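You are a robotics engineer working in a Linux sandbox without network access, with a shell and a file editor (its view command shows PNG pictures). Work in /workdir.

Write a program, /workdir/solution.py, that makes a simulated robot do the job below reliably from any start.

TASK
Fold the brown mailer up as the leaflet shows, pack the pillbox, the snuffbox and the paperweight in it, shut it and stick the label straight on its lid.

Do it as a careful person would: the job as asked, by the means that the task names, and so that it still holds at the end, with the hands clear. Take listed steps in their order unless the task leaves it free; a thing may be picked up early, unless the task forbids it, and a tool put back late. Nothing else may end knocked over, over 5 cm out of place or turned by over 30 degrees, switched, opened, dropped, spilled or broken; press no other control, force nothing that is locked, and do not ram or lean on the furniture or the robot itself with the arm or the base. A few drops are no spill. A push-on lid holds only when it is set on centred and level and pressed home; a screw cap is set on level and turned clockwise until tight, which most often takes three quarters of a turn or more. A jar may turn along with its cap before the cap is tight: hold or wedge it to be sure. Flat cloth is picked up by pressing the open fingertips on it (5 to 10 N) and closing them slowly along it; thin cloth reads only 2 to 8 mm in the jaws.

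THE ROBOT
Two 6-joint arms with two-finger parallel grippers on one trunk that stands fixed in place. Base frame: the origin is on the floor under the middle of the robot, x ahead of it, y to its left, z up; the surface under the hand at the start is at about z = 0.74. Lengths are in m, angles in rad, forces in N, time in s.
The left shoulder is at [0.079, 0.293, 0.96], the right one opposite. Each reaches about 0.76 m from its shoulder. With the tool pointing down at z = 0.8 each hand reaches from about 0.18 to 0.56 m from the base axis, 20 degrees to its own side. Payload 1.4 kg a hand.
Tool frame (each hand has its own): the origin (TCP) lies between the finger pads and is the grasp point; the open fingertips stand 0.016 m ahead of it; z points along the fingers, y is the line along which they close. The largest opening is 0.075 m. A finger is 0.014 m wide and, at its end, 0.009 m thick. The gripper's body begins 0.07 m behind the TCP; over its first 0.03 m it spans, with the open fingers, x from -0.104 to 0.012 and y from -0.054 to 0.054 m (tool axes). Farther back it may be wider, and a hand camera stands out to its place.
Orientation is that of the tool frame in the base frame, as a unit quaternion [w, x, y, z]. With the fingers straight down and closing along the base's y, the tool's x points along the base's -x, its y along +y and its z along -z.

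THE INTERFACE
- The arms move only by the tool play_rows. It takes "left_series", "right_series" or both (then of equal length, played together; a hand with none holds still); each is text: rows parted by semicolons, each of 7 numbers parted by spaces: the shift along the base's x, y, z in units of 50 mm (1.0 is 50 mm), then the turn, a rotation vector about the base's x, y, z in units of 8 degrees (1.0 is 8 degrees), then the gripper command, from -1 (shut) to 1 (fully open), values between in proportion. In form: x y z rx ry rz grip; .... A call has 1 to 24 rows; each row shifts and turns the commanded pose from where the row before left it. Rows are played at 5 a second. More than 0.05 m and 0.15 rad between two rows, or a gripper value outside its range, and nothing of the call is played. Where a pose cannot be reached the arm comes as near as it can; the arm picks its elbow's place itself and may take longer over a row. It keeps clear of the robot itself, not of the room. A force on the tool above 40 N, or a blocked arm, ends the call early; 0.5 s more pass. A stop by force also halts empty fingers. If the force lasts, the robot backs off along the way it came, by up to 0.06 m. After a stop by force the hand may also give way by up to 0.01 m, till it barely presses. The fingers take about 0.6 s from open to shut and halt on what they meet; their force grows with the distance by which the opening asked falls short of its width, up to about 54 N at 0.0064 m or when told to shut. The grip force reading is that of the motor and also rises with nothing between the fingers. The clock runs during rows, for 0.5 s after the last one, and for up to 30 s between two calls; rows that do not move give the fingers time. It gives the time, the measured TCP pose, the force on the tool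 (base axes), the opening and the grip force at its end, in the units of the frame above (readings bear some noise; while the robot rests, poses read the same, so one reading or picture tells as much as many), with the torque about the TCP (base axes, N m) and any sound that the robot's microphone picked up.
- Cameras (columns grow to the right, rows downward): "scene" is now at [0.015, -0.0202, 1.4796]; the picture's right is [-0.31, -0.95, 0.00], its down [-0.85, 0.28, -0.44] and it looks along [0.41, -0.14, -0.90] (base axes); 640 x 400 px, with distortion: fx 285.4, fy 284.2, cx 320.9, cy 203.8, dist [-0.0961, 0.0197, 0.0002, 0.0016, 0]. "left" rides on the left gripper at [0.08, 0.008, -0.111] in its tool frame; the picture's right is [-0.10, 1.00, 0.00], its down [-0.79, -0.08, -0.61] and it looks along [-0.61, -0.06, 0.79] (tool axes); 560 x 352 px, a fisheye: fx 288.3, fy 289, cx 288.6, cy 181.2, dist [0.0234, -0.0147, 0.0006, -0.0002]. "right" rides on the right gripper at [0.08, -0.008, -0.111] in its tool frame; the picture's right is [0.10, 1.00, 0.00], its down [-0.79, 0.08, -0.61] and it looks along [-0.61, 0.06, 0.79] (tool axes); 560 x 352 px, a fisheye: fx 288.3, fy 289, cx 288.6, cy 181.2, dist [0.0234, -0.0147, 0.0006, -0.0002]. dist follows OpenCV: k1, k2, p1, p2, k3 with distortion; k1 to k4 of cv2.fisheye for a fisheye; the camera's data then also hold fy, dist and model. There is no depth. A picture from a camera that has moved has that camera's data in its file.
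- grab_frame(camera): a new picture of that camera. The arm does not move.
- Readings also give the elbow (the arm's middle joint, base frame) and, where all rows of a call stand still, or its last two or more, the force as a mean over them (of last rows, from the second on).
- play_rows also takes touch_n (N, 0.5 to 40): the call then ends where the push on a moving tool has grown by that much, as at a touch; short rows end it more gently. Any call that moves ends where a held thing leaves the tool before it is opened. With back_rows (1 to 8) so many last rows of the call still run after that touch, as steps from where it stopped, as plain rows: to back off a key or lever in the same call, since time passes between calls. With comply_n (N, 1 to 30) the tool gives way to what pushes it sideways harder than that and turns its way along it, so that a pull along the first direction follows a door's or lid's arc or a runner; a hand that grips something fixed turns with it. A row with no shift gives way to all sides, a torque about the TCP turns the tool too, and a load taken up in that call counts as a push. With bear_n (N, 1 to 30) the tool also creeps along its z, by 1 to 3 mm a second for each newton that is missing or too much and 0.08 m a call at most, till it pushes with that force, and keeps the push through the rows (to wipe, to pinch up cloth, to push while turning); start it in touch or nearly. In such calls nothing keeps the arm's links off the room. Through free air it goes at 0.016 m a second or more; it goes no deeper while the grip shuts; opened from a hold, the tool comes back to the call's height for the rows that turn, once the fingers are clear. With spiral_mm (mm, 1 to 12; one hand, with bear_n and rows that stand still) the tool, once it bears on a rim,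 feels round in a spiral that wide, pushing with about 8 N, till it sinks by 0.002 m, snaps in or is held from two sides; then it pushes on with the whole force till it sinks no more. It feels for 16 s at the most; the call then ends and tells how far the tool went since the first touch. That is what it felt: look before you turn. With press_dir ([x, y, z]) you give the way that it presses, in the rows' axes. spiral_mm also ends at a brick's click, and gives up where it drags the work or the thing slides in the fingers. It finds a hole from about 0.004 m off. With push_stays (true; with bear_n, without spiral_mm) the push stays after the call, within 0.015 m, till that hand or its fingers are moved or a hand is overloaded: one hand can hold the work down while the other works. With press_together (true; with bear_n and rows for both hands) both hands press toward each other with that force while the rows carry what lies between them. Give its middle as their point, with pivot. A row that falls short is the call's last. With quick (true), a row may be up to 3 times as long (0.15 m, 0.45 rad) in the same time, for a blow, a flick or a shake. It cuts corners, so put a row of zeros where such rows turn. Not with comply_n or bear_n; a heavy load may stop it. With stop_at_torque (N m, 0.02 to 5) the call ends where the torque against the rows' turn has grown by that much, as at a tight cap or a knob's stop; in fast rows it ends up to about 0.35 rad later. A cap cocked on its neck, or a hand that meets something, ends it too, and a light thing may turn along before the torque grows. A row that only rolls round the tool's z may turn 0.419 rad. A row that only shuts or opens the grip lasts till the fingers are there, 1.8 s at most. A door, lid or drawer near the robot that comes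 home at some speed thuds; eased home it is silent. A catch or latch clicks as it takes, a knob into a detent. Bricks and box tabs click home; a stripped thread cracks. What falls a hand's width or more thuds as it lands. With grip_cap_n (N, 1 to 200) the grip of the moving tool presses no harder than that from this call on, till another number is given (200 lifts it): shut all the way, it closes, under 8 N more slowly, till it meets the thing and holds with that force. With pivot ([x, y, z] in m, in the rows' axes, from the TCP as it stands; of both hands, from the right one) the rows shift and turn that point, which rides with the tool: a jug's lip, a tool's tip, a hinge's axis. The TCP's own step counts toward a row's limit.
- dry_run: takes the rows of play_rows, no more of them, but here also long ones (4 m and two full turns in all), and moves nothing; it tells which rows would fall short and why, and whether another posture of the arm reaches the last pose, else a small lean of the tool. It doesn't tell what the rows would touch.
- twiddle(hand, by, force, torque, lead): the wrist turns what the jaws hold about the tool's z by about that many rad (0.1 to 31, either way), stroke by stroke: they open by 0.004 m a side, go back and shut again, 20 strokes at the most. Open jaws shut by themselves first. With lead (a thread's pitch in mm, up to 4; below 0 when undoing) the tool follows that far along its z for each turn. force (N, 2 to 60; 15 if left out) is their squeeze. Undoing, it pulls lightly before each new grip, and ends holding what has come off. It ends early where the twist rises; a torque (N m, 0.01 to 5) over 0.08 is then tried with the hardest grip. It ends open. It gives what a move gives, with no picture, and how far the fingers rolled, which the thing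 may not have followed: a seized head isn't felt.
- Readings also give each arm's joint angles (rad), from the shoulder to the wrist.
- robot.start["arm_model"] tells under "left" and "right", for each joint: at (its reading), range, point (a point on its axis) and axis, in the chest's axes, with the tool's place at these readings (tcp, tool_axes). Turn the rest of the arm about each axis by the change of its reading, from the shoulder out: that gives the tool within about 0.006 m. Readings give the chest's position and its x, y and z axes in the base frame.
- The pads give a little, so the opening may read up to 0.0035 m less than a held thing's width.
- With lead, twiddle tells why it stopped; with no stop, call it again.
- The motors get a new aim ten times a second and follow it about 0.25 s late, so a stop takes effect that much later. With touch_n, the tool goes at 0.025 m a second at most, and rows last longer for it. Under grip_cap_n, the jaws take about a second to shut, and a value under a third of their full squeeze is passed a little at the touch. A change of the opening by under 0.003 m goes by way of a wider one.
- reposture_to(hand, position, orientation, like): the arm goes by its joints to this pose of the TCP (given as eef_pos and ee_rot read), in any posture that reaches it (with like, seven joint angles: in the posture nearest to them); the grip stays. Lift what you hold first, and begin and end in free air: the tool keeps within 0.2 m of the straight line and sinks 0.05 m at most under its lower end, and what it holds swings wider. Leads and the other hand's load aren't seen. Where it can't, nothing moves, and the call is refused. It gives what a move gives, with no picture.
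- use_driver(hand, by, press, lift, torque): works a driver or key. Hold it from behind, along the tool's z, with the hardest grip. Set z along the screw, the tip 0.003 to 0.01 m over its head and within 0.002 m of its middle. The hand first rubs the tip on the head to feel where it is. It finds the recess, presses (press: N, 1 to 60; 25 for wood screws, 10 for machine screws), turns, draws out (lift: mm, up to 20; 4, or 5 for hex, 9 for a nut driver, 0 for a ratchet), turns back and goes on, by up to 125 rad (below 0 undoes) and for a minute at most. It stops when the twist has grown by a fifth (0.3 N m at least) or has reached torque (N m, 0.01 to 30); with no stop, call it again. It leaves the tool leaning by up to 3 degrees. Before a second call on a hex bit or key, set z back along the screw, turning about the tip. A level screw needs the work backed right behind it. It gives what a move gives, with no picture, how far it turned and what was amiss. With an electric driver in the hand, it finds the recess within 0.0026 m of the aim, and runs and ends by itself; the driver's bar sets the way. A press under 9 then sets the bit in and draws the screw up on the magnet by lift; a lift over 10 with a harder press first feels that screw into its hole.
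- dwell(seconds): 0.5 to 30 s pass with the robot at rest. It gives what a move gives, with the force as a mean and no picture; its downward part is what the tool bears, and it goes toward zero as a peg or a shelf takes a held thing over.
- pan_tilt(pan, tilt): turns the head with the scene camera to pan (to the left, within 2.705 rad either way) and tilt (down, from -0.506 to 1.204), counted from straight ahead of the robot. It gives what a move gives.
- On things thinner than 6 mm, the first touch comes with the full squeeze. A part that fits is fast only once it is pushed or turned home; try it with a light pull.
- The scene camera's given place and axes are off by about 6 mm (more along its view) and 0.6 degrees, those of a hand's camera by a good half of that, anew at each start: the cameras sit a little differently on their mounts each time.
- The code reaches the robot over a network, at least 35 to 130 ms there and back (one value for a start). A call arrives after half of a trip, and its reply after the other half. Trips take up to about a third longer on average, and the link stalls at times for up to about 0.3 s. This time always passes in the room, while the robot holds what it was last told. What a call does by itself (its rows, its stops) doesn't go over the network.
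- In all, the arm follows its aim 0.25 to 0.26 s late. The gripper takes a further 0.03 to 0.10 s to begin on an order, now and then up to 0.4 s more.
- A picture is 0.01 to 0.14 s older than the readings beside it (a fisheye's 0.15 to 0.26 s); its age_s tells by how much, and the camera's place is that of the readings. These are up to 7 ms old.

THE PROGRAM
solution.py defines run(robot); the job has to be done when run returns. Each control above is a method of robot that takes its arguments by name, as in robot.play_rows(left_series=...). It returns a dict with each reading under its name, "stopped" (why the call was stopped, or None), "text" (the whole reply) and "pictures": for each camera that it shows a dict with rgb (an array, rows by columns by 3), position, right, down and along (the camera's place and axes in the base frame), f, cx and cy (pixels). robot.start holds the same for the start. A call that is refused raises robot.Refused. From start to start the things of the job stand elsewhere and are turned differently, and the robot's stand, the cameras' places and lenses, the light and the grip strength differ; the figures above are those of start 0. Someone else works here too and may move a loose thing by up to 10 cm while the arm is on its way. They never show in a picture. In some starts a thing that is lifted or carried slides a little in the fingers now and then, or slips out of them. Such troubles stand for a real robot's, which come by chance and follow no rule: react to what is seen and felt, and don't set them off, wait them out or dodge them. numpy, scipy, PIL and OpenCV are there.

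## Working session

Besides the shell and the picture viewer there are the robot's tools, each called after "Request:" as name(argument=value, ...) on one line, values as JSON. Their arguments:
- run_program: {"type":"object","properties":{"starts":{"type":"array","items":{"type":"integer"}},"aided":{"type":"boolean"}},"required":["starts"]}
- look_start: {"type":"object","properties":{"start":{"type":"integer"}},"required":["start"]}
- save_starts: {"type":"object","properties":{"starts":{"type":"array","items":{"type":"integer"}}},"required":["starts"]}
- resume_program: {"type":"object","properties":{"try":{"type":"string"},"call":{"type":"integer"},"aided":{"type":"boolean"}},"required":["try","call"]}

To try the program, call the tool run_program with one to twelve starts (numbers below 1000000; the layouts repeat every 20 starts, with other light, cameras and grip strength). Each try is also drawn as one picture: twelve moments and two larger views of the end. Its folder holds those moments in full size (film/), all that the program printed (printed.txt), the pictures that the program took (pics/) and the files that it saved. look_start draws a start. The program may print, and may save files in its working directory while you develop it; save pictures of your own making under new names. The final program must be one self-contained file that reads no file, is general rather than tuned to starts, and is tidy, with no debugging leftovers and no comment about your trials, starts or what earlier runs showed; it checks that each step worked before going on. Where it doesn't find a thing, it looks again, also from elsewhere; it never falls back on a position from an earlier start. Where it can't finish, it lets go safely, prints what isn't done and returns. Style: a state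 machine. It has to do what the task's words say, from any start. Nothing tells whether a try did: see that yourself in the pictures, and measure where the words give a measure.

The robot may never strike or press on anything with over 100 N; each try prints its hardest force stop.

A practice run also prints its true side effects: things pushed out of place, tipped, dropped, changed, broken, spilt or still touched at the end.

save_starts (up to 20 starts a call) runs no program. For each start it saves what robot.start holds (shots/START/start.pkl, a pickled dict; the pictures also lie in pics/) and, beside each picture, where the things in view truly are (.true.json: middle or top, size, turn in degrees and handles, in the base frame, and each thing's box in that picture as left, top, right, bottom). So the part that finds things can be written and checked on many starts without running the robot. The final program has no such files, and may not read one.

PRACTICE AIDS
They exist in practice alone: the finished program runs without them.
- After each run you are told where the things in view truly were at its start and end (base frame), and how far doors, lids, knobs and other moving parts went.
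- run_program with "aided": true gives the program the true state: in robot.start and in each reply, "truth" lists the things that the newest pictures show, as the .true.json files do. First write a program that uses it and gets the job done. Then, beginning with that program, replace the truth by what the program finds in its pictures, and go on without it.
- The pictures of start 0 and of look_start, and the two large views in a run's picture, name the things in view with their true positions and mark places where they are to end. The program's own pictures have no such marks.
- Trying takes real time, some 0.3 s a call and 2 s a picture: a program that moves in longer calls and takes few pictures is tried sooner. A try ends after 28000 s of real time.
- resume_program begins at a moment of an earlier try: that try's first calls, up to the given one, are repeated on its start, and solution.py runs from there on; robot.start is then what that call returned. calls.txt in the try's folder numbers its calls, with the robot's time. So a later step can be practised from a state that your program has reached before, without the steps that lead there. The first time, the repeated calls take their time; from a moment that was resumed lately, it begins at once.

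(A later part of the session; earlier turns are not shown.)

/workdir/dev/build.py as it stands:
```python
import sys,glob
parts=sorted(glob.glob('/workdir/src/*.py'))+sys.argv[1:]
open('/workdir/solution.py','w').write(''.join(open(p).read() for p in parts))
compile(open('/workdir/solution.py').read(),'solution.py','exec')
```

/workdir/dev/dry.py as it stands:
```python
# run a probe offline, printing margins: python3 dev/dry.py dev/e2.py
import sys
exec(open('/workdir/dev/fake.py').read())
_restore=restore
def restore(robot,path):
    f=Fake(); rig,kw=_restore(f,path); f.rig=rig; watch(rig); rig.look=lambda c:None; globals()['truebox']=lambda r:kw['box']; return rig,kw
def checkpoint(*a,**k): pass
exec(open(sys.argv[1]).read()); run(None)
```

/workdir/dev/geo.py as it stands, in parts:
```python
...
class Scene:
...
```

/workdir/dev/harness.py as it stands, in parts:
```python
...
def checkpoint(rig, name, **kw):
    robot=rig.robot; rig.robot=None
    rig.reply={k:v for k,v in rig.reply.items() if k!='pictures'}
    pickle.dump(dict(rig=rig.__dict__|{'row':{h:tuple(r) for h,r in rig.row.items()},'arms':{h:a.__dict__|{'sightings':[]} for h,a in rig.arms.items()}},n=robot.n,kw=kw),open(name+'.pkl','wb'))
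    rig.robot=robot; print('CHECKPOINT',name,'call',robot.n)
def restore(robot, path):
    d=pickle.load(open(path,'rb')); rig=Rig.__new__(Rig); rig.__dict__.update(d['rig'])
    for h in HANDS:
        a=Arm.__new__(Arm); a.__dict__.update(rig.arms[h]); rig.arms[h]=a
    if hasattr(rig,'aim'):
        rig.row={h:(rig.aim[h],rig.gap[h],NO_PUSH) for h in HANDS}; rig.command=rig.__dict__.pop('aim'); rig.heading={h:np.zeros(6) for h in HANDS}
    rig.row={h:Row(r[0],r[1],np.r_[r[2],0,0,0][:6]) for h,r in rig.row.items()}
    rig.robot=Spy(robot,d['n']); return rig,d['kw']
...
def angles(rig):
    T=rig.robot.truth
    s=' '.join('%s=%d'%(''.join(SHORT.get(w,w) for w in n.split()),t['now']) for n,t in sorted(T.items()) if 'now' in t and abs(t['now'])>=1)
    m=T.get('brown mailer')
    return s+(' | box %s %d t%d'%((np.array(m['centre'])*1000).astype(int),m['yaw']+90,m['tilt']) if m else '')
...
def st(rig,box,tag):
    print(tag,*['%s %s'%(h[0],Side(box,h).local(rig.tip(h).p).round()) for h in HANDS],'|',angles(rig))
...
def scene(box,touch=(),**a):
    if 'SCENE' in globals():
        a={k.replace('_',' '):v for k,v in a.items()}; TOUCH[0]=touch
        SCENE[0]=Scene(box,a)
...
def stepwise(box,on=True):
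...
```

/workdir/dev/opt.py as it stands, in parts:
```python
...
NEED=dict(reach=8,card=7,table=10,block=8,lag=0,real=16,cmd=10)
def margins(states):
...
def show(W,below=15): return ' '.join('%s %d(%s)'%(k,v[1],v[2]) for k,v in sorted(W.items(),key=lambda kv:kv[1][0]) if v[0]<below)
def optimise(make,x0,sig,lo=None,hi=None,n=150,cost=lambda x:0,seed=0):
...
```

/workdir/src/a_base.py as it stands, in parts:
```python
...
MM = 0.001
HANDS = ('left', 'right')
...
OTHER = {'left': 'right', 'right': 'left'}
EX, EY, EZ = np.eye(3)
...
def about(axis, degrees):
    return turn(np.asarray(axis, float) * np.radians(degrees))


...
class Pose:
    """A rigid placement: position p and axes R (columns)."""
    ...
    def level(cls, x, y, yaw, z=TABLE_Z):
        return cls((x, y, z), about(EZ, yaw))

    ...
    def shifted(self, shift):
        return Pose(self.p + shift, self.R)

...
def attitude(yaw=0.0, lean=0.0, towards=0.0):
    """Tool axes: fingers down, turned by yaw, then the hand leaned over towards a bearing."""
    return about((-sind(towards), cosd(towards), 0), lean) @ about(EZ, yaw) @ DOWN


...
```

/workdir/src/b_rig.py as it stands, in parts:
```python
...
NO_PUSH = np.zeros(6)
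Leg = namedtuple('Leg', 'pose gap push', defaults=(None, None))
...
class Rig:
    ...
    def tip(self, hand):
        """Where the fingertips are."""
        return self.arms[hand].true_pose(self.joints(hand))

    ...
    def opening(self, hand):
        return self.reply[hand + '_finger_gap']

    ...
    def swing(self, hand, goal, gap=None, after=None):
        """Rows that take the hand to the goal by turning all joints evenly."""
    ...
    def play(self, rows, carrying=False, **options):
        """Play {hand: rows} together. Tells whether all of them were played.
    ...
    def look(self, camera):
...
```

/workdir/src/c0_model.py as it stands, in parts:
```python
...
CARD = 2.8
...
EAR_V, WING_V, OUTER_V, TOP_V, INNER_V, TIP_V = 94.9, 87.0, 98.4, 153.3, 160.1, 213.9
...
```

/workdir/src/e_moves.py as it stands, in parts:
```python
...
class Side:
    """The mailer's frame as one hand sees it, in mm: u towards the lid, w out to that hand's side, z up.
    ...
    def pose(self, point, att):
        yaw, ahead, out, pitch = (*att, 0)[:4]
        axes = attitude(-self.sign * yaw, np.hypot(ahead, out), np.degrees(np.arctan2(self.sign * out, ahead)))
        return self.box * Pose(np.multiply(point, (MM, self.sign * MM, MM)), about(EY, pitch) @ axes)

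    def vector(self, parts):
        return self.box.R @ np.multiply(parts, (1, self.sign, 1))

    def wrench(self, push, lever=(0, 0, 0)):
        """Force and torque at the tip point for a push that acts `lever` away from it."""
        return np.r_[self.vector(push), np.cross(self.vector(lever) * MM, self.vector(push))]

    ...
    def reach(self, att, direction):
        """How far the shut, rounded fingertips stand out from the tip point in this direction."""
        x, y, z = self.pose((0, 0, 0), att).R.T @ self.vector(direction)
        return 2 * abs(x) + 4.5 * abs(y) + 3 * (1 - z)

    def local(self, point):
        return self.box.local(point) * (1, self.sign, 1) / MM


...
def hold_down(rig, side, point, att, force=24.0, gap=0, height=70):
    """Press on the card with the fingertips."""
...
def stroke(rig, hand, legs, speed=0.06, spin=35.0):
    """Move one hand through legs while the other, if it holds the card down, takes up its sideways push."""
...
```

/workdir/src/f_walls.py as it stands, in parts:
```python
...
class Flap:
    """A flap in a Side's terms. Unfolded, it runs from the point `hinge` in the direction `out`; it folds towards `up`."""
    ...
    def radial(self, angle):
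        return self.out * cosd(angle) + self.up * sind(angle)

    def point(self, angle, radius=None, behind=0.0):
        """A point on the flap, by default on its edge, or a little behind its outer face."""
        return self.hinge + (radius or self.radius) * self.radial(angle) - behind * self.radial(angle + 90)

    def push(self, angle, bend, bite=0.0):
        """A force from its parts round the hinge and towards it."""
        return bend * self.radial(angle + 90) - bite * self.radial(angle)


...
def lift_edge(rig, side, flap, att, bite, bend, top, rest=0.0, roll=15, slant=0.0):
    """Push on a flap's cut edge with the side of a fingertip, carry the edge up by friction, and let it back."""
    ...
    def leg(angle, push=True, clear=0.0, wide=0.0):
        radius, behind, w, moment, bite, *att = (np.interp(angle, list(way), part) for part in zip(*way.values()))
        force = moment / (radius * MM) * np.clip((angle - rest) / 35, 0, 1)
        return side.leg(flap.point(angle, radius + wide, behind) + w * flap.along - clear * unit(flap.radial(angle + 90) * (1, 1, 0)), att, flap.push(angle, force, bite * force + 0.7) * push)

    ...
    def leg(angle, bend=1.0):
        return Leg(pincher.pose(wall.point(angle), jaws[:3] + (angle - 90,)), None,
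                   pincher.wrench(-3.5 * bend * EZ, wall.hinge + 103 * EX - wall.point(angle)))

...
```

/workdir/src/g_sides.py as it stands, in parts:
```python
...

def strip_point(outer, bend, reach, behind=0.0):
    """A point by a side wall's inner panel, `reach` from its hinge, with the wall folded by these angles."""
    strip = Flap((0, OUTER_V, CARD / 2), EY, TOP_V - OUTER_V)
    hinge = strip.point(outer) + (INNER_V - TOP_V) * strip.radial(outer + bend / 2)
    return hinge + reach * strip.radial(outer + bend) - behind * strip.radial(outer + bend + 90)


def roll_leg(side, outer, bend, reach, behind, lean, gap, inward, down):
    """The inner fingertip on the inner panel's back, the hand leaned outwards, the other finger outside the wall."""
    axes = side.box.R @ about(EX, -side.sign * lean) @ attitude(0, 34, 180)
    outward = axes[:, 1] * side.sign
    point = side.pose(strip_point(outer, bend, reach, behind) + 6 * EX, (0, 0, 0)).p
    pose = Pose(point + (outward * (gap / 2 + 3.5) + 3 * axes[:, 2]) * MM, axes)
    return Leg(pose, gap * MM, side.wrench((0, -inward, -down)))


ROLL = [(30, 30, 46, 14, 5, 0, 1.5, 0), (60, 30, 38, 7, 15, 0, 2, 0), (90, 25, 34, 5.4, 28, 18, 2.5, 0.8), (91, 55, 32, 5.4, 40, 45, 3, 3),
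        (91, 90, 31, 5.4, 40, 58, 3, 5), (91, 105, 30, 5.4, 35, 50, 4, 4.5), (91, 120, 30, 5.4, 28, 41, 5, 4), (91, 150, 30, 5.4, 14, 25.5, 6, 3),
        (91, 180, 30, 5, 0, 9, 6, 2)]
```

```bash
cd /workdir
cat > dev/e2.py <<'E'
def run(robot):
    rig,kw=restore(robot,'/workdir/runs/054_start16/p7.pkl'); box=goal=kw['box']
    state={'back':80,'front':80,'right back ear':88,'left back ear':88,'right front ear':92,'left front ear':92}; scene(box,**state)
    hand='right'; side=Side(box,hand)
    hold_down(rig,Side(box,OTHER[hand]),(-10,26,3),(90,-9,30),17,0,90); st(rig,box,'hold')
    att=(0,-20,5)
    rig.play({hand:rig.swing(hand,side.pose((-25,235,60),att),0)})
    stepwise(box)
    lift_edge(rig,side,Flap((-25,OUTER_V,1.4),EY,TIP_V-OUTER_V),att,6,1.7,55,roll=15)
    st(rig,box,'lifted'); rig.look(hand)
    checkpoint(rig,'p8',box=box)
E
python3 dev/dry.py dev/e2.py | grep -E 'real|other|card|block|table';python3 dev/build.py dev/harness.py dev/e2.py
```

```text
hold_down<run    l.card 5(body/front@22/28)
stroke<s         l.card 5(body/front@0/7)
stroke<s         l.card 5(body/front@0/2)
stroke<s         l.card 5(body/front@0/1)
stroke<s         l.card 5(body/front@0/1)
stroke<s         l.card 5(body/front@0/1)
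stroke<s         l.card 5(body/front@0/1)
stroke<s         l.card 5(body/front@0/1)
stroke<s         l.card 5(body/front@0/1)
stroke<s         l.card 5(body/front@0/2)
stroke<s         l.card 5(body/front@0/2)
stroke<s         l.card 5(body/front@0/2)
stroke<s         l.card 5(body/front@0/2)
stroke<s         l.card 5(body/front@0/2)
stroke<s         l.card 5(body/front@0/3)
stroke<s         l.card 5(body/front@0/2)
stroke<s         l.card 5(body/front@0/2)
stroke<s         l.card 5(body/front@0/2)
stroke<s         l.card 5(body/front@0/1)
```

Request:
resume_program(try="054_start16", call=158, aided=true)

```text
start 16: the program ran to its end; ended at 409 s after 22 calls; force stops 0; side effects: parcel box is still touched; picture: runs/055_start16/film.png
truly, at the start (base frame, m): brown mailer middle [0.369, -0.034, 0.741], turned -101.0 degrees; pillbox middle [0.295, 0.306, 0.751], turned -124.0 degrees; brown mailer inside top [0.373, -0.035, 0.743], turned -101.0 degrees; snuffbox middle [0.502, 0.289, 0.751], turned -43.0 degrees; paperweight middle [0.364, 0.264, 0.751], turned -109.0 degrees; label middle [0.346, -0.382, 0.815], turned -68.0 degrees; label feeder middle [0.388, -0.365, 0.777], turned -68.0 degrees; brown mailer left front ear middle [0.316, 0.096, 0.741], turned to -0.0 degrees (shut 90.0, open 0.0); brown mailer left inner wall middle [0.406, 0.149, 0.741], turned to -0.0 degrees (shut 90.0, open 0.0); brown mailer left wall top middle [0.4, 0.12, 0.741], turned to -0.0 degrees (shut 90.0, open 0.0); brown mailer left outer wall middle [0.394, 0.09, 0.741], turned to -0.0 degrees (shut 90.0, open 0.0); brown mailer front wall middle [0.292, -0.018, 0.741], turned to 0.0 degrees (shut 90.0, open 0.0); brown mailer left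 back ear middle [0.469, 0.066, 0.741], turned to 0.0 degrees (shut 90.0, open 0.0); brown mailer right inner wall middle [0.333, -0.217, 0.741], turned to 0.0 degrees (shut 90.0, open 0.0); brown mailer back wall middle [0.447, -0.049, 0.741], turned to -0.0 degrees (shut 90.0, open 0.0); brown mailer right wall top middle [0.339, -0.188, 0.741], turned to -0.0 degrees (shut 90.0, open 0.0)
truly, at the end (base frame, m): brown mailer middle [0.398, -0.002, 0.741], turned -90.0 degrees; pillbox middle [0.295, 0.306, 0.751], turned -124.0 degrees; brown mailer inside top [0.402, -0.002, 0.743], turned -90.0 degrees; snuffbox middle [0.502, 0.289, 0.751], turned -43.0 degrees; paperweight middle [0.364, 0.264, 0.751], turned -109.0 degrees; label middle [0.345, -0.383, 0.815], turned -68.0 degrees; brown mailer front wall middle [0.341, -0.002, 0.768], turned to 80.2 degrees (shut 90.0, open 0.0); brown mailer left front ear middle [0.363, 0.091, 0.771], turned to 93.2 degrees (shut 90.0, open 0.0); brown mailer back wall middle [0.454, -0.002, 0.769], turned to 79.9 degrees (shut 90.0, open 0.0); brown mailer left back ear middle [0.431, 0.094, 0.771], turned to 88.2 degrees (shut 90.0, open 0.0); brown mailer right inner wall middle [0.398, -0.189, 0.746], turned to -1.6 degrees (shut 90.0, open 0.0); brown mailer left outer wall middle [0.397, 0.124, 0.742], turned to 0.1 degrees (shut 90.0, open 0.0); brown mailer right wall top middle [0.398, -0.159, 0.743], turned to 5.1 degrees (shut 90.0, open 0.0); brown mailer lid middle [0.467, -0.002, 0.845], turned to 0.6 degrees (shut 90.0, open 0.0); brown mailer left wall top middle [0.397, 0.155, 0.742], turned to -0.5 degrees (shut 90.0, open 0.0); brown mailer right front ear middle [0.364, -0.096, 0.771], turned to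 93.2 degrees (shut 90.0, open 0.0)
truly, parts that move: brown mailer left front ear turns from 90 (shut) to 0 (open) degrees: -0 at the start, -8.1 to 159.6 on the way, 93.2 at the end; brown mailer left inner wall turns from 90 (shut) to 0 (open) degrees: -0 at the start, -0 to 0.6 on the way, 0.5 at the end; brown mailer left wall top turns from 90 (shut) to 0 (open) degrees: -0 at the start, -0.6 to -0 on the way, -0.5 at the end; brown mailer left outer wall turns from 90 (shut) to 0 (open) degrees: -0 at the start, -0 to 1.7 on the way, 0.1 at the end; brown mailer front wall turns from 90 (shut) to 0 (open) degrees: 0 at the start, 0 to 85.5 on the way, 80.2 at the end; brown mailer left back ear turns from 90 (shut) to 0 (open) degrees: 0 at the start, -16.7 to 151.4 on the way, 88.2 at the end; brown mailer right inner wall turns from 90 (shut) to 0 (open) degrees: 0 at the start, -1.6 to 14.3 on the way, -1.6 at the end; brown mailer back wall turns from 90 (shut) to 0 (open) degrees: -0 at the start, -0 to 80.1 on the way, 79.9 at the end
hold l [-14.  29.   0.] r [-160.  399.  227.] | B=79 F=80 LBe=88 LFe=93 RBe=86 RFe=93 | box [398  -2 741] 0 t0
   aim [-25. 229.  10.] is [-26. 229.   8.] B=79 F=80 LBe=88 LFe=93 | box [398  -2 741] 0 t0
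   aim [-25. 226.   0.] is [-29. 227.  -0.] B=79 F=80 LBe=88 LFe=93 | box [398  -2 741] 0 t0
   aim [-25. 219.   0.] is [-27. 219.   0.] B=79 F=80 LBe=88 LFe=93 | box [398  -2 741] 0 t0
   aim [-25. 221.   0.] is [-27. 219.   0.] B=79 F=80 LBe=88 LFe=93 | box [398  -2 741] 0 t0
  start [-2.   5.3 -1. ]
   aim [-27. 219.   0.] is [-27. 219.   1.] B=79 F=80 LBe=88 LFe=93 | box [398  -2 741] 0 t0
   aim [-27. 219.   8.] is [-27. 218.   7.] B=79 F=80 LBe=88 LFe=93 Ri=1 Ro=1 Rt=1 | box [398  -2 741] 0 t0
   aim [-27. 218.  16.] is [-27. 217.  15.] B=79 F=80 LBe=88 LFe=93 Ri=3 Ro=3 Rt=4 | box [398  -2 741] 0 t0
   aim [-27. 216.  26.] is [-28. 214.  25.] B=79 F=80 LBe=88 LFe=93 Ri=7 Ro=5 Rt=7 | box [398  -2 741] 0 t0
   aim [-27. 212.  40.] is [-28. 208.  38.] B=79 F=80 LBe=88 LFe=93 RFe=93 Ri=11 Ro=9 Rt=12 | box [398  -2 741] 0 t0
   aim [-27. 205.  56.] is [-28. 198.  55.] B=79 F=80 LBe=88 LFe=93 RFe=93 Ri=14 Ro=14 Rt=19 | box [398  -2 741] 0 t0
   aim [-27. 195.  71.] is [-33. 182.  68.] B=79 F=80 LBe=88 LFe=93 RFe=93 Ri=-1 Ro=1 Rt=5 | box [398  -2 741] 0 t0
   aim [-27. 184.  84.] is [-37. 169.  80.] B=79 F=80 LBe=88 LFe=93 RFe=93 Ri=-1 Ro=1 Rt=5 | box [398  -2 741] 0 t0
   aim [-27. 170.  95.] is [-39. 158.  88.] B=79 F=80 LBe=88 LFe=93 RFe=93 Ri=-1 Ro=1 Rt=5 | box [398  -2 741] 0 t0
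  top [-38.7 157.8  87.9] B=79 F=80 LBe=88 LFe=93 RFe=93 Ri=-1 Ro=1 Rt=5 | box [398  -2 741] 0 t0
   aim [-27. 170.  95.] is [-29. 171.  92.] B=79 F=80 LBe=88 LFe=93 RFe=93 Ri=-1 Ro=1 Rt=5 | box [398  -2 741] 0 t0
   aim [-27. 189.  82.] is [-28. 189.  79.] B=79 F=80 LBe=88 LFe=93 RFe=93 Ri=-1 Ro=1 Rt=5 | box [398  -2 741] 0 t0
   aim [-27. 207.  66.] is [-28. 206.  64.] B=79 F=80 LBe=88 LFe=93 RFe=93 Ri=-1 Ro=1 Rt=5 | box [398  -2 741] 0 t0
   aim [-27. 221.  49.] is [-29. 220.  46.] B=79 F=80 LBe=88 LFe=93 Ri=-1 Ro=1 Rt=5 | box [398  -2 741] 0 t0
   aim [-27. 237.  49.] is [-28. 236.  46.] B=79 F=80 LBe=88 LFe=93 RFe=93 Ri=-1 Rt=5 | box [398  -2 741] 0 t0
lifted l [-15.  28.   0.] r [-28. 236.  46.] | B=79 F=80 LBe=88 LFe=93 RFe=93 Ri=-1 Rt=5 | box [398  -2 741] 0 t0
CHECKPOINT p8 call 180
```

```bash
cd /workdir; cat > dev/e2.py <<'E'
def run(robot):
    rig,kw=restore(robot,'/workdir/runs/055_start16/p8.pkl'); box=goal=kw['box']
    state={'back':80,'front':80,'right back ear':88,'left back ear':88,'right front ear':92,'left front ear':92}; scene(box,**state)
    hand='right'; side=Side(box,hand)
    att=np.array((0,-20,5.)); flap=Flap((-25,OUTER_V,1.4),EY,TIP_V-OUTER_V)
    stepwise(box)
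    foot=flap.point(0)*(1,1,0)+side.reach(att,-EY)*EY+(side.reach(att,-EZ)+0.5)*EZ
    stroke(rig,hand,[side.leg(foot+8*EY+10*EZ,att),side.leg(foot+5*EY,att),side.leg(foot-2*EY,att,-3*EY),side.leg(foot,att,-4*EY)],0.04)
    off=side.local(rig.tip(hand).p)-flap.point(3)
    legs=[]
    for a,c,bite,lean in ((3,115.5,4.5,5),(8,115,5,6),(14,114,5,8),(21,112.5,4.5,10),(29,111,4,13),(37,109,3.5,17),(46,106,3,22),(55,103,2.5,28)):
        legs.append(side.leg(flap.point(a,c)+off,(0,-20,lean),flap.push(a,1.6*min(1,(a-3)/14),bite)))
    legs+=[side.leg((-22,w,z),(0,-22,lean),(0,-f,up)) for w,z,lean,f,up in ((150,70,32,2.5,0.5),(132,58,32,3,0.5),(118,52,30,3,0.3),(108,50,25,3.5,0))]
    stroke(rig,hand,legs)
    st(rig,box,'lifted'); rig.look(hand)
    checkpoint(rig,'p9',box=box)
E
python3 dev/dry.py dev/e2.py | grep -E 'real|other|card|block|table' | uniq;python3 dev/build.py dev/harness.py dev/e2.py
```

```text
stroke<s         l.card 5(body/front@0/5)
stroke<s         l.card 5(body/front@0/2)
stroke<s         l.card 5(body/front@0/1)
stroke<s         l.card 5(body/front@0/2)
stroke<s         r.card 4(tip/right front ear@0/1) l.card 5(body/front@0/1)
```

Request:
resume_program(try="055_start16", call=180, aided=true)

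```text
start 16: the program ran to its end; ended at 425 s after 17 calls; force stops 0; side effects: parcel box is still touched; parcel box right inner is still touched; picture: runs/056_start16/film.png
truly, at the start (base frame, m): brown mailer middle [0.369, -0.034, 0.741], turned -101.0 degrees; pillbox middle [0.295, 0.306, 0.751], turned -124.0 degrees; brown mailer inside top [0.373, -0.035, 0.743], turned -101.0 degrees; snuffbox middle [0.502, 0.289, 0.751], turned -43.0 degrees; paperweight middle [0.364, 0.264, 0.751], turned -109.0 degrees; label middle [0.346, -0.382, 0.815], turned -68.0 degrees; label feeder middle [0.388, -0.365, 0.777], turned -68.0 degrees; brown mailer left front ear middle [0.316, 0.096, 0.741], turned to -0.0 degrees (shut 90.0, open 0.0); brown mailer left inner wall middle [0.406, 0.149, 0.741], turned to -0.0 degrees (shut 90.0, open 0.0); brown mailer left wall top middle [0.4, 0.12, 0.741], turned to -0.0 degrees (shut 90.0, open 0.0); brown mailer left outer wall middle [0.394, 0.09, 0.741], turned to -0.0 degrees (shut 90.0, open 0.0); brown mailer front wall middle [0.292, -0.018, 0.741], turned to 0.0 degrees (shut 90.0, open 0.0); brown mailer left back ear middle [0.469, 0.066, 0.741], turned to 0.0 degrees (shut 90.0, open 0.0); brown mailer right inner wall middle [0.333, -0.217, 0.741], turned to 0.0 degrees (shut 90.0, open 0.0); brown mailer back wall middle [0.447, -0.049, 0.741], turned to -0.0 degrees (shut 90.0, open 0.0); brown mailer right wall top middle [0.339, -0.188, 0.741], turned to -0.0 degrees (shut 90.0, open 0.0)
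truly, at the end (base frame, m): brown mailer middle [0.398, -0.002, 0.741], turned -90.0 degrees; pillbox middle [0.295, 0.306, 0.751], turned -124.0 degrees; brown mailer inside top [0.402, -0.002, 0.743], turned -90.0 degrees; snuffbox middle [0.502, 0.289, 0.751], turned -43.0 degrees; paperweight middle [0.364, 0.264, 0.751], turned -109.0 degrees; label middle [0.345, -0.383, 0.815], turned -68.0 degrees; brown mailer right inner wall middle [0.398, -0.116, 0.787], turned to 8.0 degrees (shut 90.0, open 0.0); brown mailer right front ear middle [0.363, -0.091, 0.771], turned to 106.7 degrees (shut 90.0, open 0.0); brown mailer front wall middle [0.342, -0.002, 0.768], turned to 80.6 degrees (shut 90.0, open 0.0); brown mailer right wall top middle [0.398, -0.143, 0.774], turned to 114.0 degrees (shut 90.0, open 0.0); brown mailer right outer wall middle [0.398, -0.124, 0.757], turned to 33.3 degrees (shut 90.0, open 0.0); brown mailer left front ear middle [0.364, 0.092, 0.771], turned to 93.1 degrees (shut 90.0, open 0.0); brown mailer back wall middle [0.454, -0.002, 0.769], turned to 80.3 degrees (shut 90.0, open 0.0); brown mailer right back ear middle [0.433, -0.09, 0.771], turned to 106.9 degrees (shut 90.0, open 0.0); brown mailer left back ear middle [0.431, 0.094, 0.771], turned to 88.2 degrees (shut 90.0, open 0.0); brown mailer left outer wall middle [0.397, 0.124, 0.742], turned to 0.1 degrees (shut 90.0, open 0.0)
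truly, parts that move: brown mailer left front ear turns from 90 (shut) to 0 (open) degrees: -0 at the start, -0 to 93.2 on the way, 93.1 at the end; brown mailer left inner wall turns from 90 (shut) to 0 (open) degrees: -0 at the start, -0 to 0.5 on the way, 0.5 at the end; brown mailer left wall top turns from 90 (shut) to 0 (open) degrees: -0 at the start, -0.5 to -0 on the way, -0.5 at the end; brown mailer left outer wall turns from 90 (shut) to 0 (open) degrees: -0 at the start, -0 to 0.1 on the way, 0.1 at the end; brown mailer front wall turns from 90 (shut) to 0 (open) degrees: 0 at the start, 0 to 80.6 on the way, 80.6 at the end; brown mailer left back ear turns from 90 (shut) to 0 (open) degrees: 0 at the start, 0 to 88.3 on the way, 88.2 at the end; brown mailer right inner wall turns from 90 (shut) to 0 (open) degrees: 0 at the start, -1.6 to 14.5 on the way, 8 at the end; brown mailer back wall turns from 90 (shut) to 0 (open) degrees: -0 at the start, -0 to 80.3 on the way, 80.3 at the end
   aim [-25. 229.  12.] is [-26. 228.   9.] B=79 F=80 LBe=88 LFe=93 Ri=-1 Ro=2 Rt=4 | box [398  -2 741] 0 t0
   aim [-25. 226.   2.] is [-26. 226.   0.] B=79 F=80 LBe=88 LFe=93 Ri=-1 Ro=2 Rt=4 | box [398  -2 741] 0 t0
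   aim [-25. 219.   2.] is [-26. 218.   1.] B=79 F=80 LBe=88 LFe=93 Ri=-1 Ro=2 Rt=4 | box [398  -2 741] 0 t0
   aim [-25. 221.   2.] is [-26. 219.   1.] B=79 F=80 LBe=88 LFe=93 Ri=-1 Ro=2 Rt=4 | box [398  -2 741] 0 t0
   aim [-26. 219.   1.] is [-26. 218.   0.] B=79 F=80 LBe=88 LFe=93 Ri=-1 Ro=2 Rt=4 | box [398  -2 741] 0 t0
   aim [-26. 217.  11.] is [-26. 216.   8.] B=79 F=80 LBe=88 LFe=93 Ro=3 Rt=7 | box [398  -2 741] 0 t0
   aim [-26. 214.  22.] is [-26. 213.  20.] B=79 F=80 LBe=88 LFe=93 RFe=93 Ri=5 Ro=5 Rt=13 | box [398  -2 741] 0 t0
   aim [-26. 208.  35.] is [-26. 207.  33.] B=79 F=80 LBe=88 LFe=93 RFe=93 Ri=8 Ro=8 Rt=17 | box [398  -2 741] 0 t0
   aim [-26. 200.  48.] is [-26. 199.  47.] B=79 F=80 LBe=88 LFe=93 RFe=93 Ri=11 Ro=13 Rt=21 | box [398  -2 741] 0 t0
   aim [-26. 190.  60.] is [-26. 189.  58.] B=79 F=80 LBe=88 LFe=93 RFe=93 Ri=13 Ro=19 Rt=24 | box [398  -2 741] 0 t0
   aim [-26. 177.  71.] is [-26. 176.  69.] B=79 F=80 LBe=88 LFe=93 RBe=86 RFe=93 Ri=13 Ro=24 Rt=31 | box [398  -2 741] 0 t0
   aim [-26. 162.  79.] is [-26. 162.  77.] B=79 F=80 LBe=88 LFe=93 RBe=86 RFe=93 Ri=13 Ro=30 Rt=37 | box [398  -2 741] 0 t0
   aim [-22. 150.  70.] is [-26. 144.  71.] B=79 F=80 LBe=88 LFe=93 RBe=86 RFe=93 Ri=12 Ro=25 Rt=65 | box [398  -2 741] 0 t0
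   aim [-22. 132.  58.] is [-26. 123.  61.] B=79 F=80 LBe=88 LFe=93 RBe=86 RFe=93 Ri=11 Ro=23 Rt=95 | box [398  -2 741] 0 t0
   aim [-22. 118.  52.] is [-26. 110.  53.] B=79 F=80 LBe=88 LFe=93 RBe=86 RFe=93 Ri=10 Ro=26 Rt=109 | box [398  -2 741] 0 t0
   aim [-22. 108.  50.] is [-24. 101.  54.] B=80 F=80 LBe=88 LFe=93 RBe=106 RFe=106 Ri=8 Ro=33 Rt=114 | box [398  -2 741] 0 t0
lifted l [-15.  28.   1.] r [-24. 101.  54.] | B=80 F=80 LBe=88 LFe=93 RBe=106 RFe=106 Ri=8 Ro=33 Rt=114 | box [398  -2 741] 0 t0
CHECKPOINT p9 call 197
```

```bash
cd /workdir; python3 - <<'E'
p='src/g_sides.py'; s=open(p).read()
a=s.index("def strip_point")
s=s[:a]+'''def strip_point(outer, bend, reach, behind=0.0):
    """A point by a side wall's inner panel, `reach` from its hinge, with the wall folded by these angles."""
    strip = Flap((0, OUTER_V, CARD / 2), EY, TOP_V - OUTER_V)
    hinge = strip.point(outer) + (INNER_V - TOP_V) * strip.radial(outer + min(0.8 * bend, 92))
    return hinge + reach * strip.radial(outer + bend) - behind * strip.radial(outer + bend + 90)


def roll_leg(side, outer, bend, reach, behind, back, lean, gap, inward, down):
    """The inner fingertip on the inner panel's back, the other finger outside the wall."""
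    axes = side.box.R @ about(EX, -side.sign * lean) @ attitude(0, back, 180)
    outward = axes[:, 1] * side.sign
    point = side.pose(strip_point(outer, bend, reach, behind) + ROLL_U * EX, (0, 0, 0)).p
    pose = Pose(point + (outward * (gap / 2 + 3.3) + 3 * axes[:, 2]) * MM, axes)
    return Leg(pose, gap * MM, side.wrench((0, -inward, -down)))


ROLL_U = 3
ROLL = [(32, 46, 45, 4.8, 24, 24, 0, 2.0, -0.6), (50, 46, 45, 4.8, 27, 24, 0, 2.0, -0.2), (70, 46, 45, 4.8, 30, 24, 0, 2.0, 0.3),
        (88, 48, 44, 4.8, 32, 24, 22, 2.2, 1.0), (91, 68, 43, 4.8, 32, 20, 52, 2, 3), (91, 90, 43, 4.8, 32, 14, 60, 2, 4),
        (91, 105, 43, 4.8, 33, 7, 55, 2.5, 3.8), (91, 120, 43, 4.8, 34, 2, 47, 3, 3.4), (91, 150, 43, 4.8, 34, 0, 30, 3, 2.4),
        (91, 168, 43, 4.8, 34, 0, 17, 3, 1.5), (91, 180, 43, 4.8, 34, 0, 6, 3, 1.5)]
'''
open(p,'w').write(s)
E
cat > dev/e2.py <<'E'
def run(robot):
    rig,kw=restore(robot,'/workdir/runs/055_start16/p8.pkl'); box=goal=kw['box']
    state={'back':80,'front':80,'right back ear':88,'left back ear':88,'right front ear':92,'left front ear':92}; scene(box,**state)
    hand='right'; side=Side(box,hand)
    att=np.array((0,-20,5.)); flap=Flap((ROLL_U,OUTER_V,1.4),EY,TIP_V+2-OUTER_V)
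    foot=flap.point(0)*(1,1,0)+side.reach(att,-EY)*EY+(side.reach(att,-EZ)+0.5)*EZ
    stroke(rig,hand,[side.leg(foot+8*EY+10*EZ,att),side.leg(foot+5*EY,att),side.leg(foot-2*EY,att,-3*EY),side.leg(foot,att,-4*EY)],0.04)
    off=side.local(rig.tip(hand).p)-flap.point(3); print(off)
    legs=[]
    for a,c,bite,lean in ((3,0,4,5),(8,0.5,4.5,6),(14,1.5,4.5,8),(21,3,4,10),(29,4.5,3.3,13),(37,6,2.6,17),(46,8,2,22)):
        legs.append(side.leg(flap.point(a,flap.radius-c)+off,(0,-20,lean),flap.push(a,1.6*min(1,(a-3)/14),bite)))
    stroke(rig,hand,legs); st(rig,box,'lift')
    stepwise(box)
    for k in ROLL:
        scene(box,('right outer','right top','right inner'),**state,right_outer=k[0],right_top=min(.8*k[1],92),right_inner=k[1]-min(.8*k[1],92))
        stroke(rig,hand,[roll_leg(side,*k)])
    st(rig,box,'rolled'); print(rig.opening(hand)); rig.look(hand)
    checkpoint(rig,'p9',box=box)
E
python3 dev/dry.py dev/e2.py | grep -E 'real|other|card|block|table' | uniq;python3 dev/build.py dev/harness.py dev/e2.py
```

```text
stroke<run       l.card 5(body/front@0/10)
stroke<run       l.card 5(body/front@0/12)
stroke<s         r.card 7(finger/right inner@1/2) l.card 5(body/front@0/2)
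stroke<s         r.card 9(finger/right inner@2/3) l.card 5(body/front@0/3)
stroke<s         r.card 11(finger/right inner@2/3) l.card 5(body/front@0/3)
stroke<s         l.card 5(body/front@0/3)
stroke<s         l.card 5(body/front@0/2) real 23(body@1/2)
stroke<s         r.card 8(tip/right back ear@0/2) l.card 5(body/front@0/2) other 24(body@1/2) real 14(body@1/2)
stroke<s         r.card 6(tip/right back ear@1/2) l.card 5(body/front@0/2) other 20(body@1/2) real 8(body@1/2)
stroke<s         r.card 3(tip/right back ear@0/1) l.card 5(body/front@0/1) other 16(body@0/1) real 5(body@0/1)
stroke<s         r.card 0(finger/right back ear@1/2) l.card 5(body/front@0/2) other 13(body@1/2) real 2(links@1/2)
stroke<s         r.card 0(finger/right back ear@0/1) l.card 5(body/front@0/1) other 16(body@0/1) real 7(links@0/1)
stroke<s         r.card -2(finger/right back ear@0/1) l.card 5(body/front@0/1) other 18(body@0/1) real 11(links@0/1)
```

```bash
cd /workdir; cat > dev/g6.py <<'E'
exec(open('/workdir/dev/opt.py').read())
NEED.update(card=8)
def states(x,X=0.39,Y=0,hand='right',only=(4,5,7,8,10)):
    box=Pose.level(X,Y,0);W,Hs=Side(box,hand),Side(box,OTHER[hand]); o=OTHER[hand]
    H=Hs.leg((x[0],x[1],3),x[2:5],(0,0,-17),0); S=[]
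    for i in only:
        k=ROLL[i]; t=min(.8*k[1],92)
        A={'back':86,'front':86,hand+' outer':k[0],hand+' top':t,hand+' inner':k[1]-t,o+' outer':90,o+' top':90,o+' inner':90}|{'%s %s ear'%(h,w):90 for h in HANDS for w in ('front','back')}
        S.append((Scene(box,A),{hand:(roll_leg(W,*k),tuple(hand+n for n in(' outer',' top',' inner',' back ear',' front ear'))),o:(H,())}))
    return S
if __name__=='__main__':
  for x0 in ((5,45,0,-30,22),(-8,40,90,-10,30),(0,45,45,-20,25)):
    print(show(margins(states(x0))))
    optimise(states,x0,(4,4,10,4,4),(-25,10,-40,-45,0),(25,56,125,0,45),n=70)
E
time python3 dev/g6.py
```

```text
l.card -7(finger/left top@0) r.card 0(finger/right outer@4) l.lag 1(@0) l.block 14(cam@0)
best -11.2 [  6.  38.  -4. -28.  19.] l.card -1(body/left outer@0) r.card 0(finger/right outer@4) l.lag 5(@0) real 23(links@3) l.block 20(cam@0)
r.card 0(finger/right outer@4) l.card 4(finger/left top@0) real 13(links@3)
best -9.3 [ -8.  38.  89. -10.  32.] r.card 0(finger/right outer@4) l.card 4(finger/left top@0) real 14(body@2) l.lag 14(@0)
l.card -6(body/lid@0) real 7(body@2) r.card 0(finger/right outer@4) l.lag 13(@0)
best -12.5 [ -7.  30.  41. -23.  30.] l.card -1(finger/left inner@0) r.card 0(finger/right outer@4) real 10(body@3) l.lag 5(@0)
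real	0m29.752s
user	0m28.057s
sys	0m1.085s
```

```bash
cd /workdir; cat >> src/g_sides.py <<'E'
LIFT = [(3, 0, 4, 5), (8, 0.5, 4.5, 6), (14, 1.5, 4.5, 8), (21, 3, 4, 10), (29, 4.5, 3.3, 13), (37, 6, 2.6, 17), (46, 8, 2, 22)]


def lift_strip(rig, side, first):
    """Legs that carry a side wall's cut edge up on a fingertip, which is first pushed against that edge."""
    att, flap = (0, -20, 5), Flap((ROLL_U, OUTER_V, CARD / 2), EY, TIP_V + 2 - OUTER_V)
    foot = flap.point(0) * (1, 1, 0) + side.reach(att, -EY) * EY + (side.reach(att, -EZ) - first) * EZ
    down = -1.5 * first * EZ
    stroke(rig, side.hand, [side.leg(foot + 8 * EY + 10 * EZ, att), side.leg(foot + 5 * EY, att, down),
                            side.leg(foot - 2 * EY, att, down - 3 * EY), side.leg(foot, att, down - 4.5 * EY)], 0.04)
    rest = 0 if first else 3
    offset = side.local(rig.tip(side.hand).p) - flap.point(rest); print('  start',offset)
    return [side.leg(flap.point(angle, flap.radius - short) + offset, (0, -20, lean),
                     flap.push(angle, 1.6 * min(1, (angle - rest) / 14), bite + first))
            for angle, short, bite, lean in LIFT]


def roll_side(rig, box, hand, state):
    side = Side(box, hand)
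    hold_down(rig, Side(box, OTHER[hand]), (-8, 38, 3), (89, -10, 32), 17, 0, 90); st(rig,box,'hold')
    rig.play({hand: rig.swing(hand, side.pose((ROLL_U, 235, 60), (0, -20, 5)), 0)})
    legs = lift_strip(rig, side, True)[:5]
    stroke(rig, hand, legs); st(rig,box,'first')
    stroke(rig, hand, [leg._replace(push=NO_PUSH) for leg in legs[-2:0:-1]] + [legs[1].pose.shifted(side.vector((0, 12, 0)) * MM)]); st(rig,box,'down')
    stroke(rig, hand, lift_strip(rig, side, False)); st(rig,box,'second')
    stepwise(box)
    for k in ROLL:
        scene(box,(hand+' outer',hand+' top',hand+' inner'),**state,**{hand+' outer':k[0],hand+' top':min(.8*k[1],92),hand+' inner':k[1]-min(.8*k[1],92)})
        stroke(rig,hand,[roll_leg(side,*k)])
    stepwise(box,False)
E
cat > dev/e2.py <<'E'
def run(robot):
    rig,kw=restore(robot,'/workdir/runs/054_start16/p7.pkl'); box=goal=kw['box']
    state={'back':80,'front':80,'right back ear':88,'left back ear':88,'right front ear':92,'left front ear':92}; scene(box,**state)
    roll_side(rig,box,'right',state)
    st(rig,box,'rolled'); print(rig.opening('right')); rig.look('right')
    checkpoint(rig,'p9',box=box)
E
python3 dev/dry.py dev/e2.py | grep -E 'real|other|card|block|table' | uniq;python3 dev/build.py dev/harness.py dev/e2.py
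```

```text
hold_down<roll_side l.card 3(body/front@22/27)
stroke<lift_stri l.card 3(body/front@0/11)
stroke<roll_side l.card 3(body/front@0/8)
stroke<roll_side l.card 3(body/front@0/7)
stroke<lift_stri l.card 3(body/front@0/5)
stroke<roll_side l.card 3(body/front@0/12)
stroke<s         r.card 7(finger/right inner@1/2) l.card 3(body/front@0/2)
stroke<s         r.card 9(finger/right inner@2/3) l.card 3(body/front@0/3)
stroke<s         r.card 11(finger/right inner@2/3) l.card 3(body/front@0/3)
stroke<s         l.card 3(body/front@0/3)
stroke<s         l.card 3(body/front@0/2)
stroke<s         r.card 8(tip/right back ear@0/2) l.card 3(body/front@0/2) real 24(body@1/2)
stroke<s         r.card 6(tip/right back ear@1/2) l.card 3(body/front@0/2) real 19(body@1/2)
stroke<s         r.card 3(tip/right back ear@0/1) l.card 3(body/front@0/1) real 15(body@0/1)
stroke<s         r.card 0(finger/right back ear@1/2) l.card 3(body/front@0/2) real 16(body@0/2)
stroke<s         r.card 0(finger/right back ear@0/1) l.card 3(body/front@0/1) real 21(body@0/1)
stroke<s         r.card -2(finger/right back ear@0/1) l.card 3(body/front@0/1) real 24(body@0/1)
```

Request:
resume_program(try="054_start16", call=158, aided=true)

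```text
start 16: the program ran to its end; ended at 414 s after 20 calls; force stops 0; side effects: parcel box is still touched; parcel box flap is still touched; parcel box right inner is still touched; picture: runs/057_start16/film.png
truly, at the start (base frame, m): brown mailer middle [0.369, -0.034, 0.741], turned -101.0 degrees; pillbox middle [0.295, 0.306, 0.751], turned -124.0 degrees; brown mailer inside top [0.373, -0.035, 0.743], turned -101.0 degrees; snuffbox middle [0.502, 0.289, 0.751], turned -43.0 degrees; paperweight middle [0.364, 0.264, 0.751], turned -109.0 degrees; label middle [0.346, -0.382, 0.815], turned -68.0 degrees; label feeder middle [0.388, -0.365, 0.777], turned -68.0 degrees; brown mailer left front ear middle [0.316, 0.096, 0.741], turned to -0.0 degrees (shut 90.0, open 0.0); brown mailer left inner wall middle [0.406, 0.149, 0.741], turned to -0.0 degrees (shut 90.0, open 0.0); brown mailer left wall top middle [0.4, 0.12, 0.741], turned to -0.0 degrees (shut 90.0, open 0.0); brown mailer left outer wall middle [0.394, 0.09, 0.741], turned to -0.0 degrees (shut 90.0, open 0.0); brown mailer front wall middle [0.292, -0.018, 0.741], turned to 0.0 degrees (shut 90.0, open 0.0); brown mailer left back ear middle [0.469, 0.066, 0.741], turned to 0.0 degrees (shut 90.0, open 0.0); brown mailer right inner wall middle [0.333, -0.217, 0.741], turned to 0.0 degrees (shut 90.0, open 0.0); brown mailer back wall middle [0.447, -0.049, 0.741], turned to -0.0 degrees (shut 90.0, open 0.0); brown mailer right wall top middle [0.339, -0.188, 0.741], turned to -0.0 degrees (shut 90.0, open 0.0)
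truly, at the end (base frame, m): brown mailer middle [0.399, -0.002, 0.741], turned -89.0 degrees; pillbox middle [0.295, 0.306, 0.751], turned -124.0 degrees; brown mailer inside top [0.403, -0.002, 0.743], turned -89.0 degrees; snuffbox middle [0.502, 0.289, 0.751], turned -43.0 degrees; paperweight middle [0.364, 0.264, 0.751], turned -109.0 degrees; label middle [0.345, -0.383, 0.815], turned -68.0 degrees; brown mailer right inner wall middle [0.4, -0.066, 0.793], turned to 5.5 degrees (shut 90.0, open 0.0); brown mailer right wall top middle [0.401, -0.096, 0.796], turned to 91.9 degrees (shut 90.0, open 0.0); brown mailer left front ear middle [0.369, 0.091, 0.767], turned to 93.1 degrees (shut 90.0, open 0.0); brown mailer right outer wall middle [0.401, -0.1, 0.769], turned to 90.5 degrees (shut 90.0, open 0.0); brown mailer right front ear middle [0.362, -0.079, 0.767], turned to 147.6 degrees (shut 90.0, open 0.0); brown mailer right back ear middle [0.439, -0.078, 0.767], turned to 145.0 degrees (shut 90.0, open 0.0); brown mailer front wall middle [0.348, -0.003, 0.769], turned to 91.4 degrees (shut 90.0, open 0.0); brown mailer left back ear middle [0.426, 0.094, 0.767], turned to 88.2 degrees (shut 90.0, open 0.0); brown mailer right lid wing middle [0.45, -0.108, 0.847], turned to 0.8 degrees (shut 90.0, open 0.0); brown mailer back wall middle [0.45, -0.001, 0.769], turned to 91.2 degrees (shut 90.0, open 0.0)
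truly, parts that move: brown mailer left front ear turns from 90 (shut) to 0 (open) degrees: -0 at the start, -0 to 93.2 on the way, 93.1 at the end; brown mailer left inner wall turns from 90 (shut) to 0 (open) degrees: -0 at the start, -0 to 0.5 on the way, 0.5 at the end; brown mailer left wall top turns from 90 (shut) to 0 (open) degrees: -0 at the start, -0.5 to -0 on the way, -0.5 at the end; brown mailer left outer wall turns from 90 (shut) to 0 (open) degrees: -0 at the start, -0 to 0.1 on the way, 0.1 at the end; brown mailer front wall turns from 90 (shut) to 0 (open) degrees: 0 at the start, 0 to 91.4 on the way, 91.4 at the end; brown mailer left back ear turns from 90 (shut) to 0 (open) degrees: 0 at the start, 0 to 88.3 on the way, 88.2 at the end; brown mailer right inner wall turns from 90 (shut) to 0 (open) degrees: 0 at the start, -0.3 to 14.6 on the way, 5.5 at the end; brown mailer back wall turns from 90 (shut) to 0 (open) degrees: -0 at the start, -0 to 91.2 on the way, 91.2 at the end
hold l [-13.  40.   1.] r [-160.  398.  227.] | B=79 F=80 LBe=88 LFe=93 RFe=93 | box [398  -2 741] 0 t0
  start [-3.6  5.7 -0.7]
first l [-13.  39.   1.] r [ -1. 203.  53.] | B=79 F=80 LBe=88 LFe=93 RFe=93 Ri=14 Ro=11 Rt=18 | box [398  -2 741] 0 t0
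down l [-13.  40.   1.] r [ -2. 231.  13.] | B=79 F=80 LBe=88 LFe=93 Rt=3 | box [398  -2 741] 0 t0
  start [ 1.2  5.5 -6.7]
second l [-13.  40.   1.] r [  4. 179.  72.] | B=79 F=80 LBe=88 LFe=93 RBe=86 Ri=14 Ro=18 Rt=37 | box [398  -2 741] 0 t0
   aim [  4. 163.  76.] is [  3. 160.  76.] B=79 F=80 LBe=88 LFe=93 RFe=93 Ri=14 Ro=18 Rt=57 | box [398  -2 741] 0 t0
   aim [  4. 136.  92.] is [  3. 133.  91.] B=79 F=80 LBe=88 LFe=93 RFe=93 Ri=10 Ro=37 Rt=58 | box [398  -2 741] 0 t0
   aim [  5. 102.  98.] is [ 3. 97. 97.] B=79 F=80 LBe=88 LFe=93 RFe=93 Ri=9 Ro=61 Rt=56 | box [398  -2 741] 0 t0
   aim [ 5. 80. 88.] is [ 3. 73. 89.] B=79 F=80 LBe=88 LFe=93 RFe=93 Ri=8 Ro=78 Rt=56 | box [398  -2 741] 0 t0
   aim [ 5. 80. 68.] is [ 3. 73. 69.] B=79 F=80 LBe=88 LFe=93 RBe=86 RFe=93 Ri=8 Ro=66 Rt=93 | box [398  -2 741] 0 t0
   aim [ 5. 80. 52.] is [ 3. 70. 66.] B=80 F=80 LBe=88 LFe=93 RBe=84 RFe=93 Ri=6 Ro=65 Rt=95 | box [398  -2 741] 0 t0
   aim [ 5. 78. 43.] is [ 4. 65. 62.] B=80 F=80 LBe=88 LFe=93 RBe=104 RFe=104 Ri=5 Ro=73 Rt=95 | box [398  -2 741] 0 t0
   aim [ 5. 78. 34.] is [ 4. 56. 58.] B=87 F=87 LBe=88 LFe=93 RBe=136 RFe=137 Ri=3 Ro=85 Rt=94 | box [398  -2 741] 0 t0
   aim [ 5. 84. 18.] is [ 5. 60. 55.] B=91 F=91 LBe=88 LFe=93 RBe=144 RFe=147 Ri=3 Ro=90 Rt=93 | box [398  -2 741] 0 t0
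   aim [ 5. 90. 12.] is [ 8. 65. 53.] B=91 F=91 LBe=88 LFe=93 RBe=144 RFe=147 Ri=3 Ro=90 Rt=93 | box [398  -2 741] 0 t0
   aim [ 5. 93. 10.] is [14. 68. 52.] B=91 F=91 LBe=88 LFe=93 RBe=145 RFe=147 Ri=5 Ro=90 Rt=92 | box [399  -2 741] 1 t0
rolled l [-12.  39.   1.] r [14. 68. 52.] | B=91 F=91 LBe=88 LFe=93 RBe=145 RFe=147 Ri=5 Ro=90 Rt=92 | box [399  -2 741] 1 t0
0.0054
CHECKPOINT p9 call 178
```

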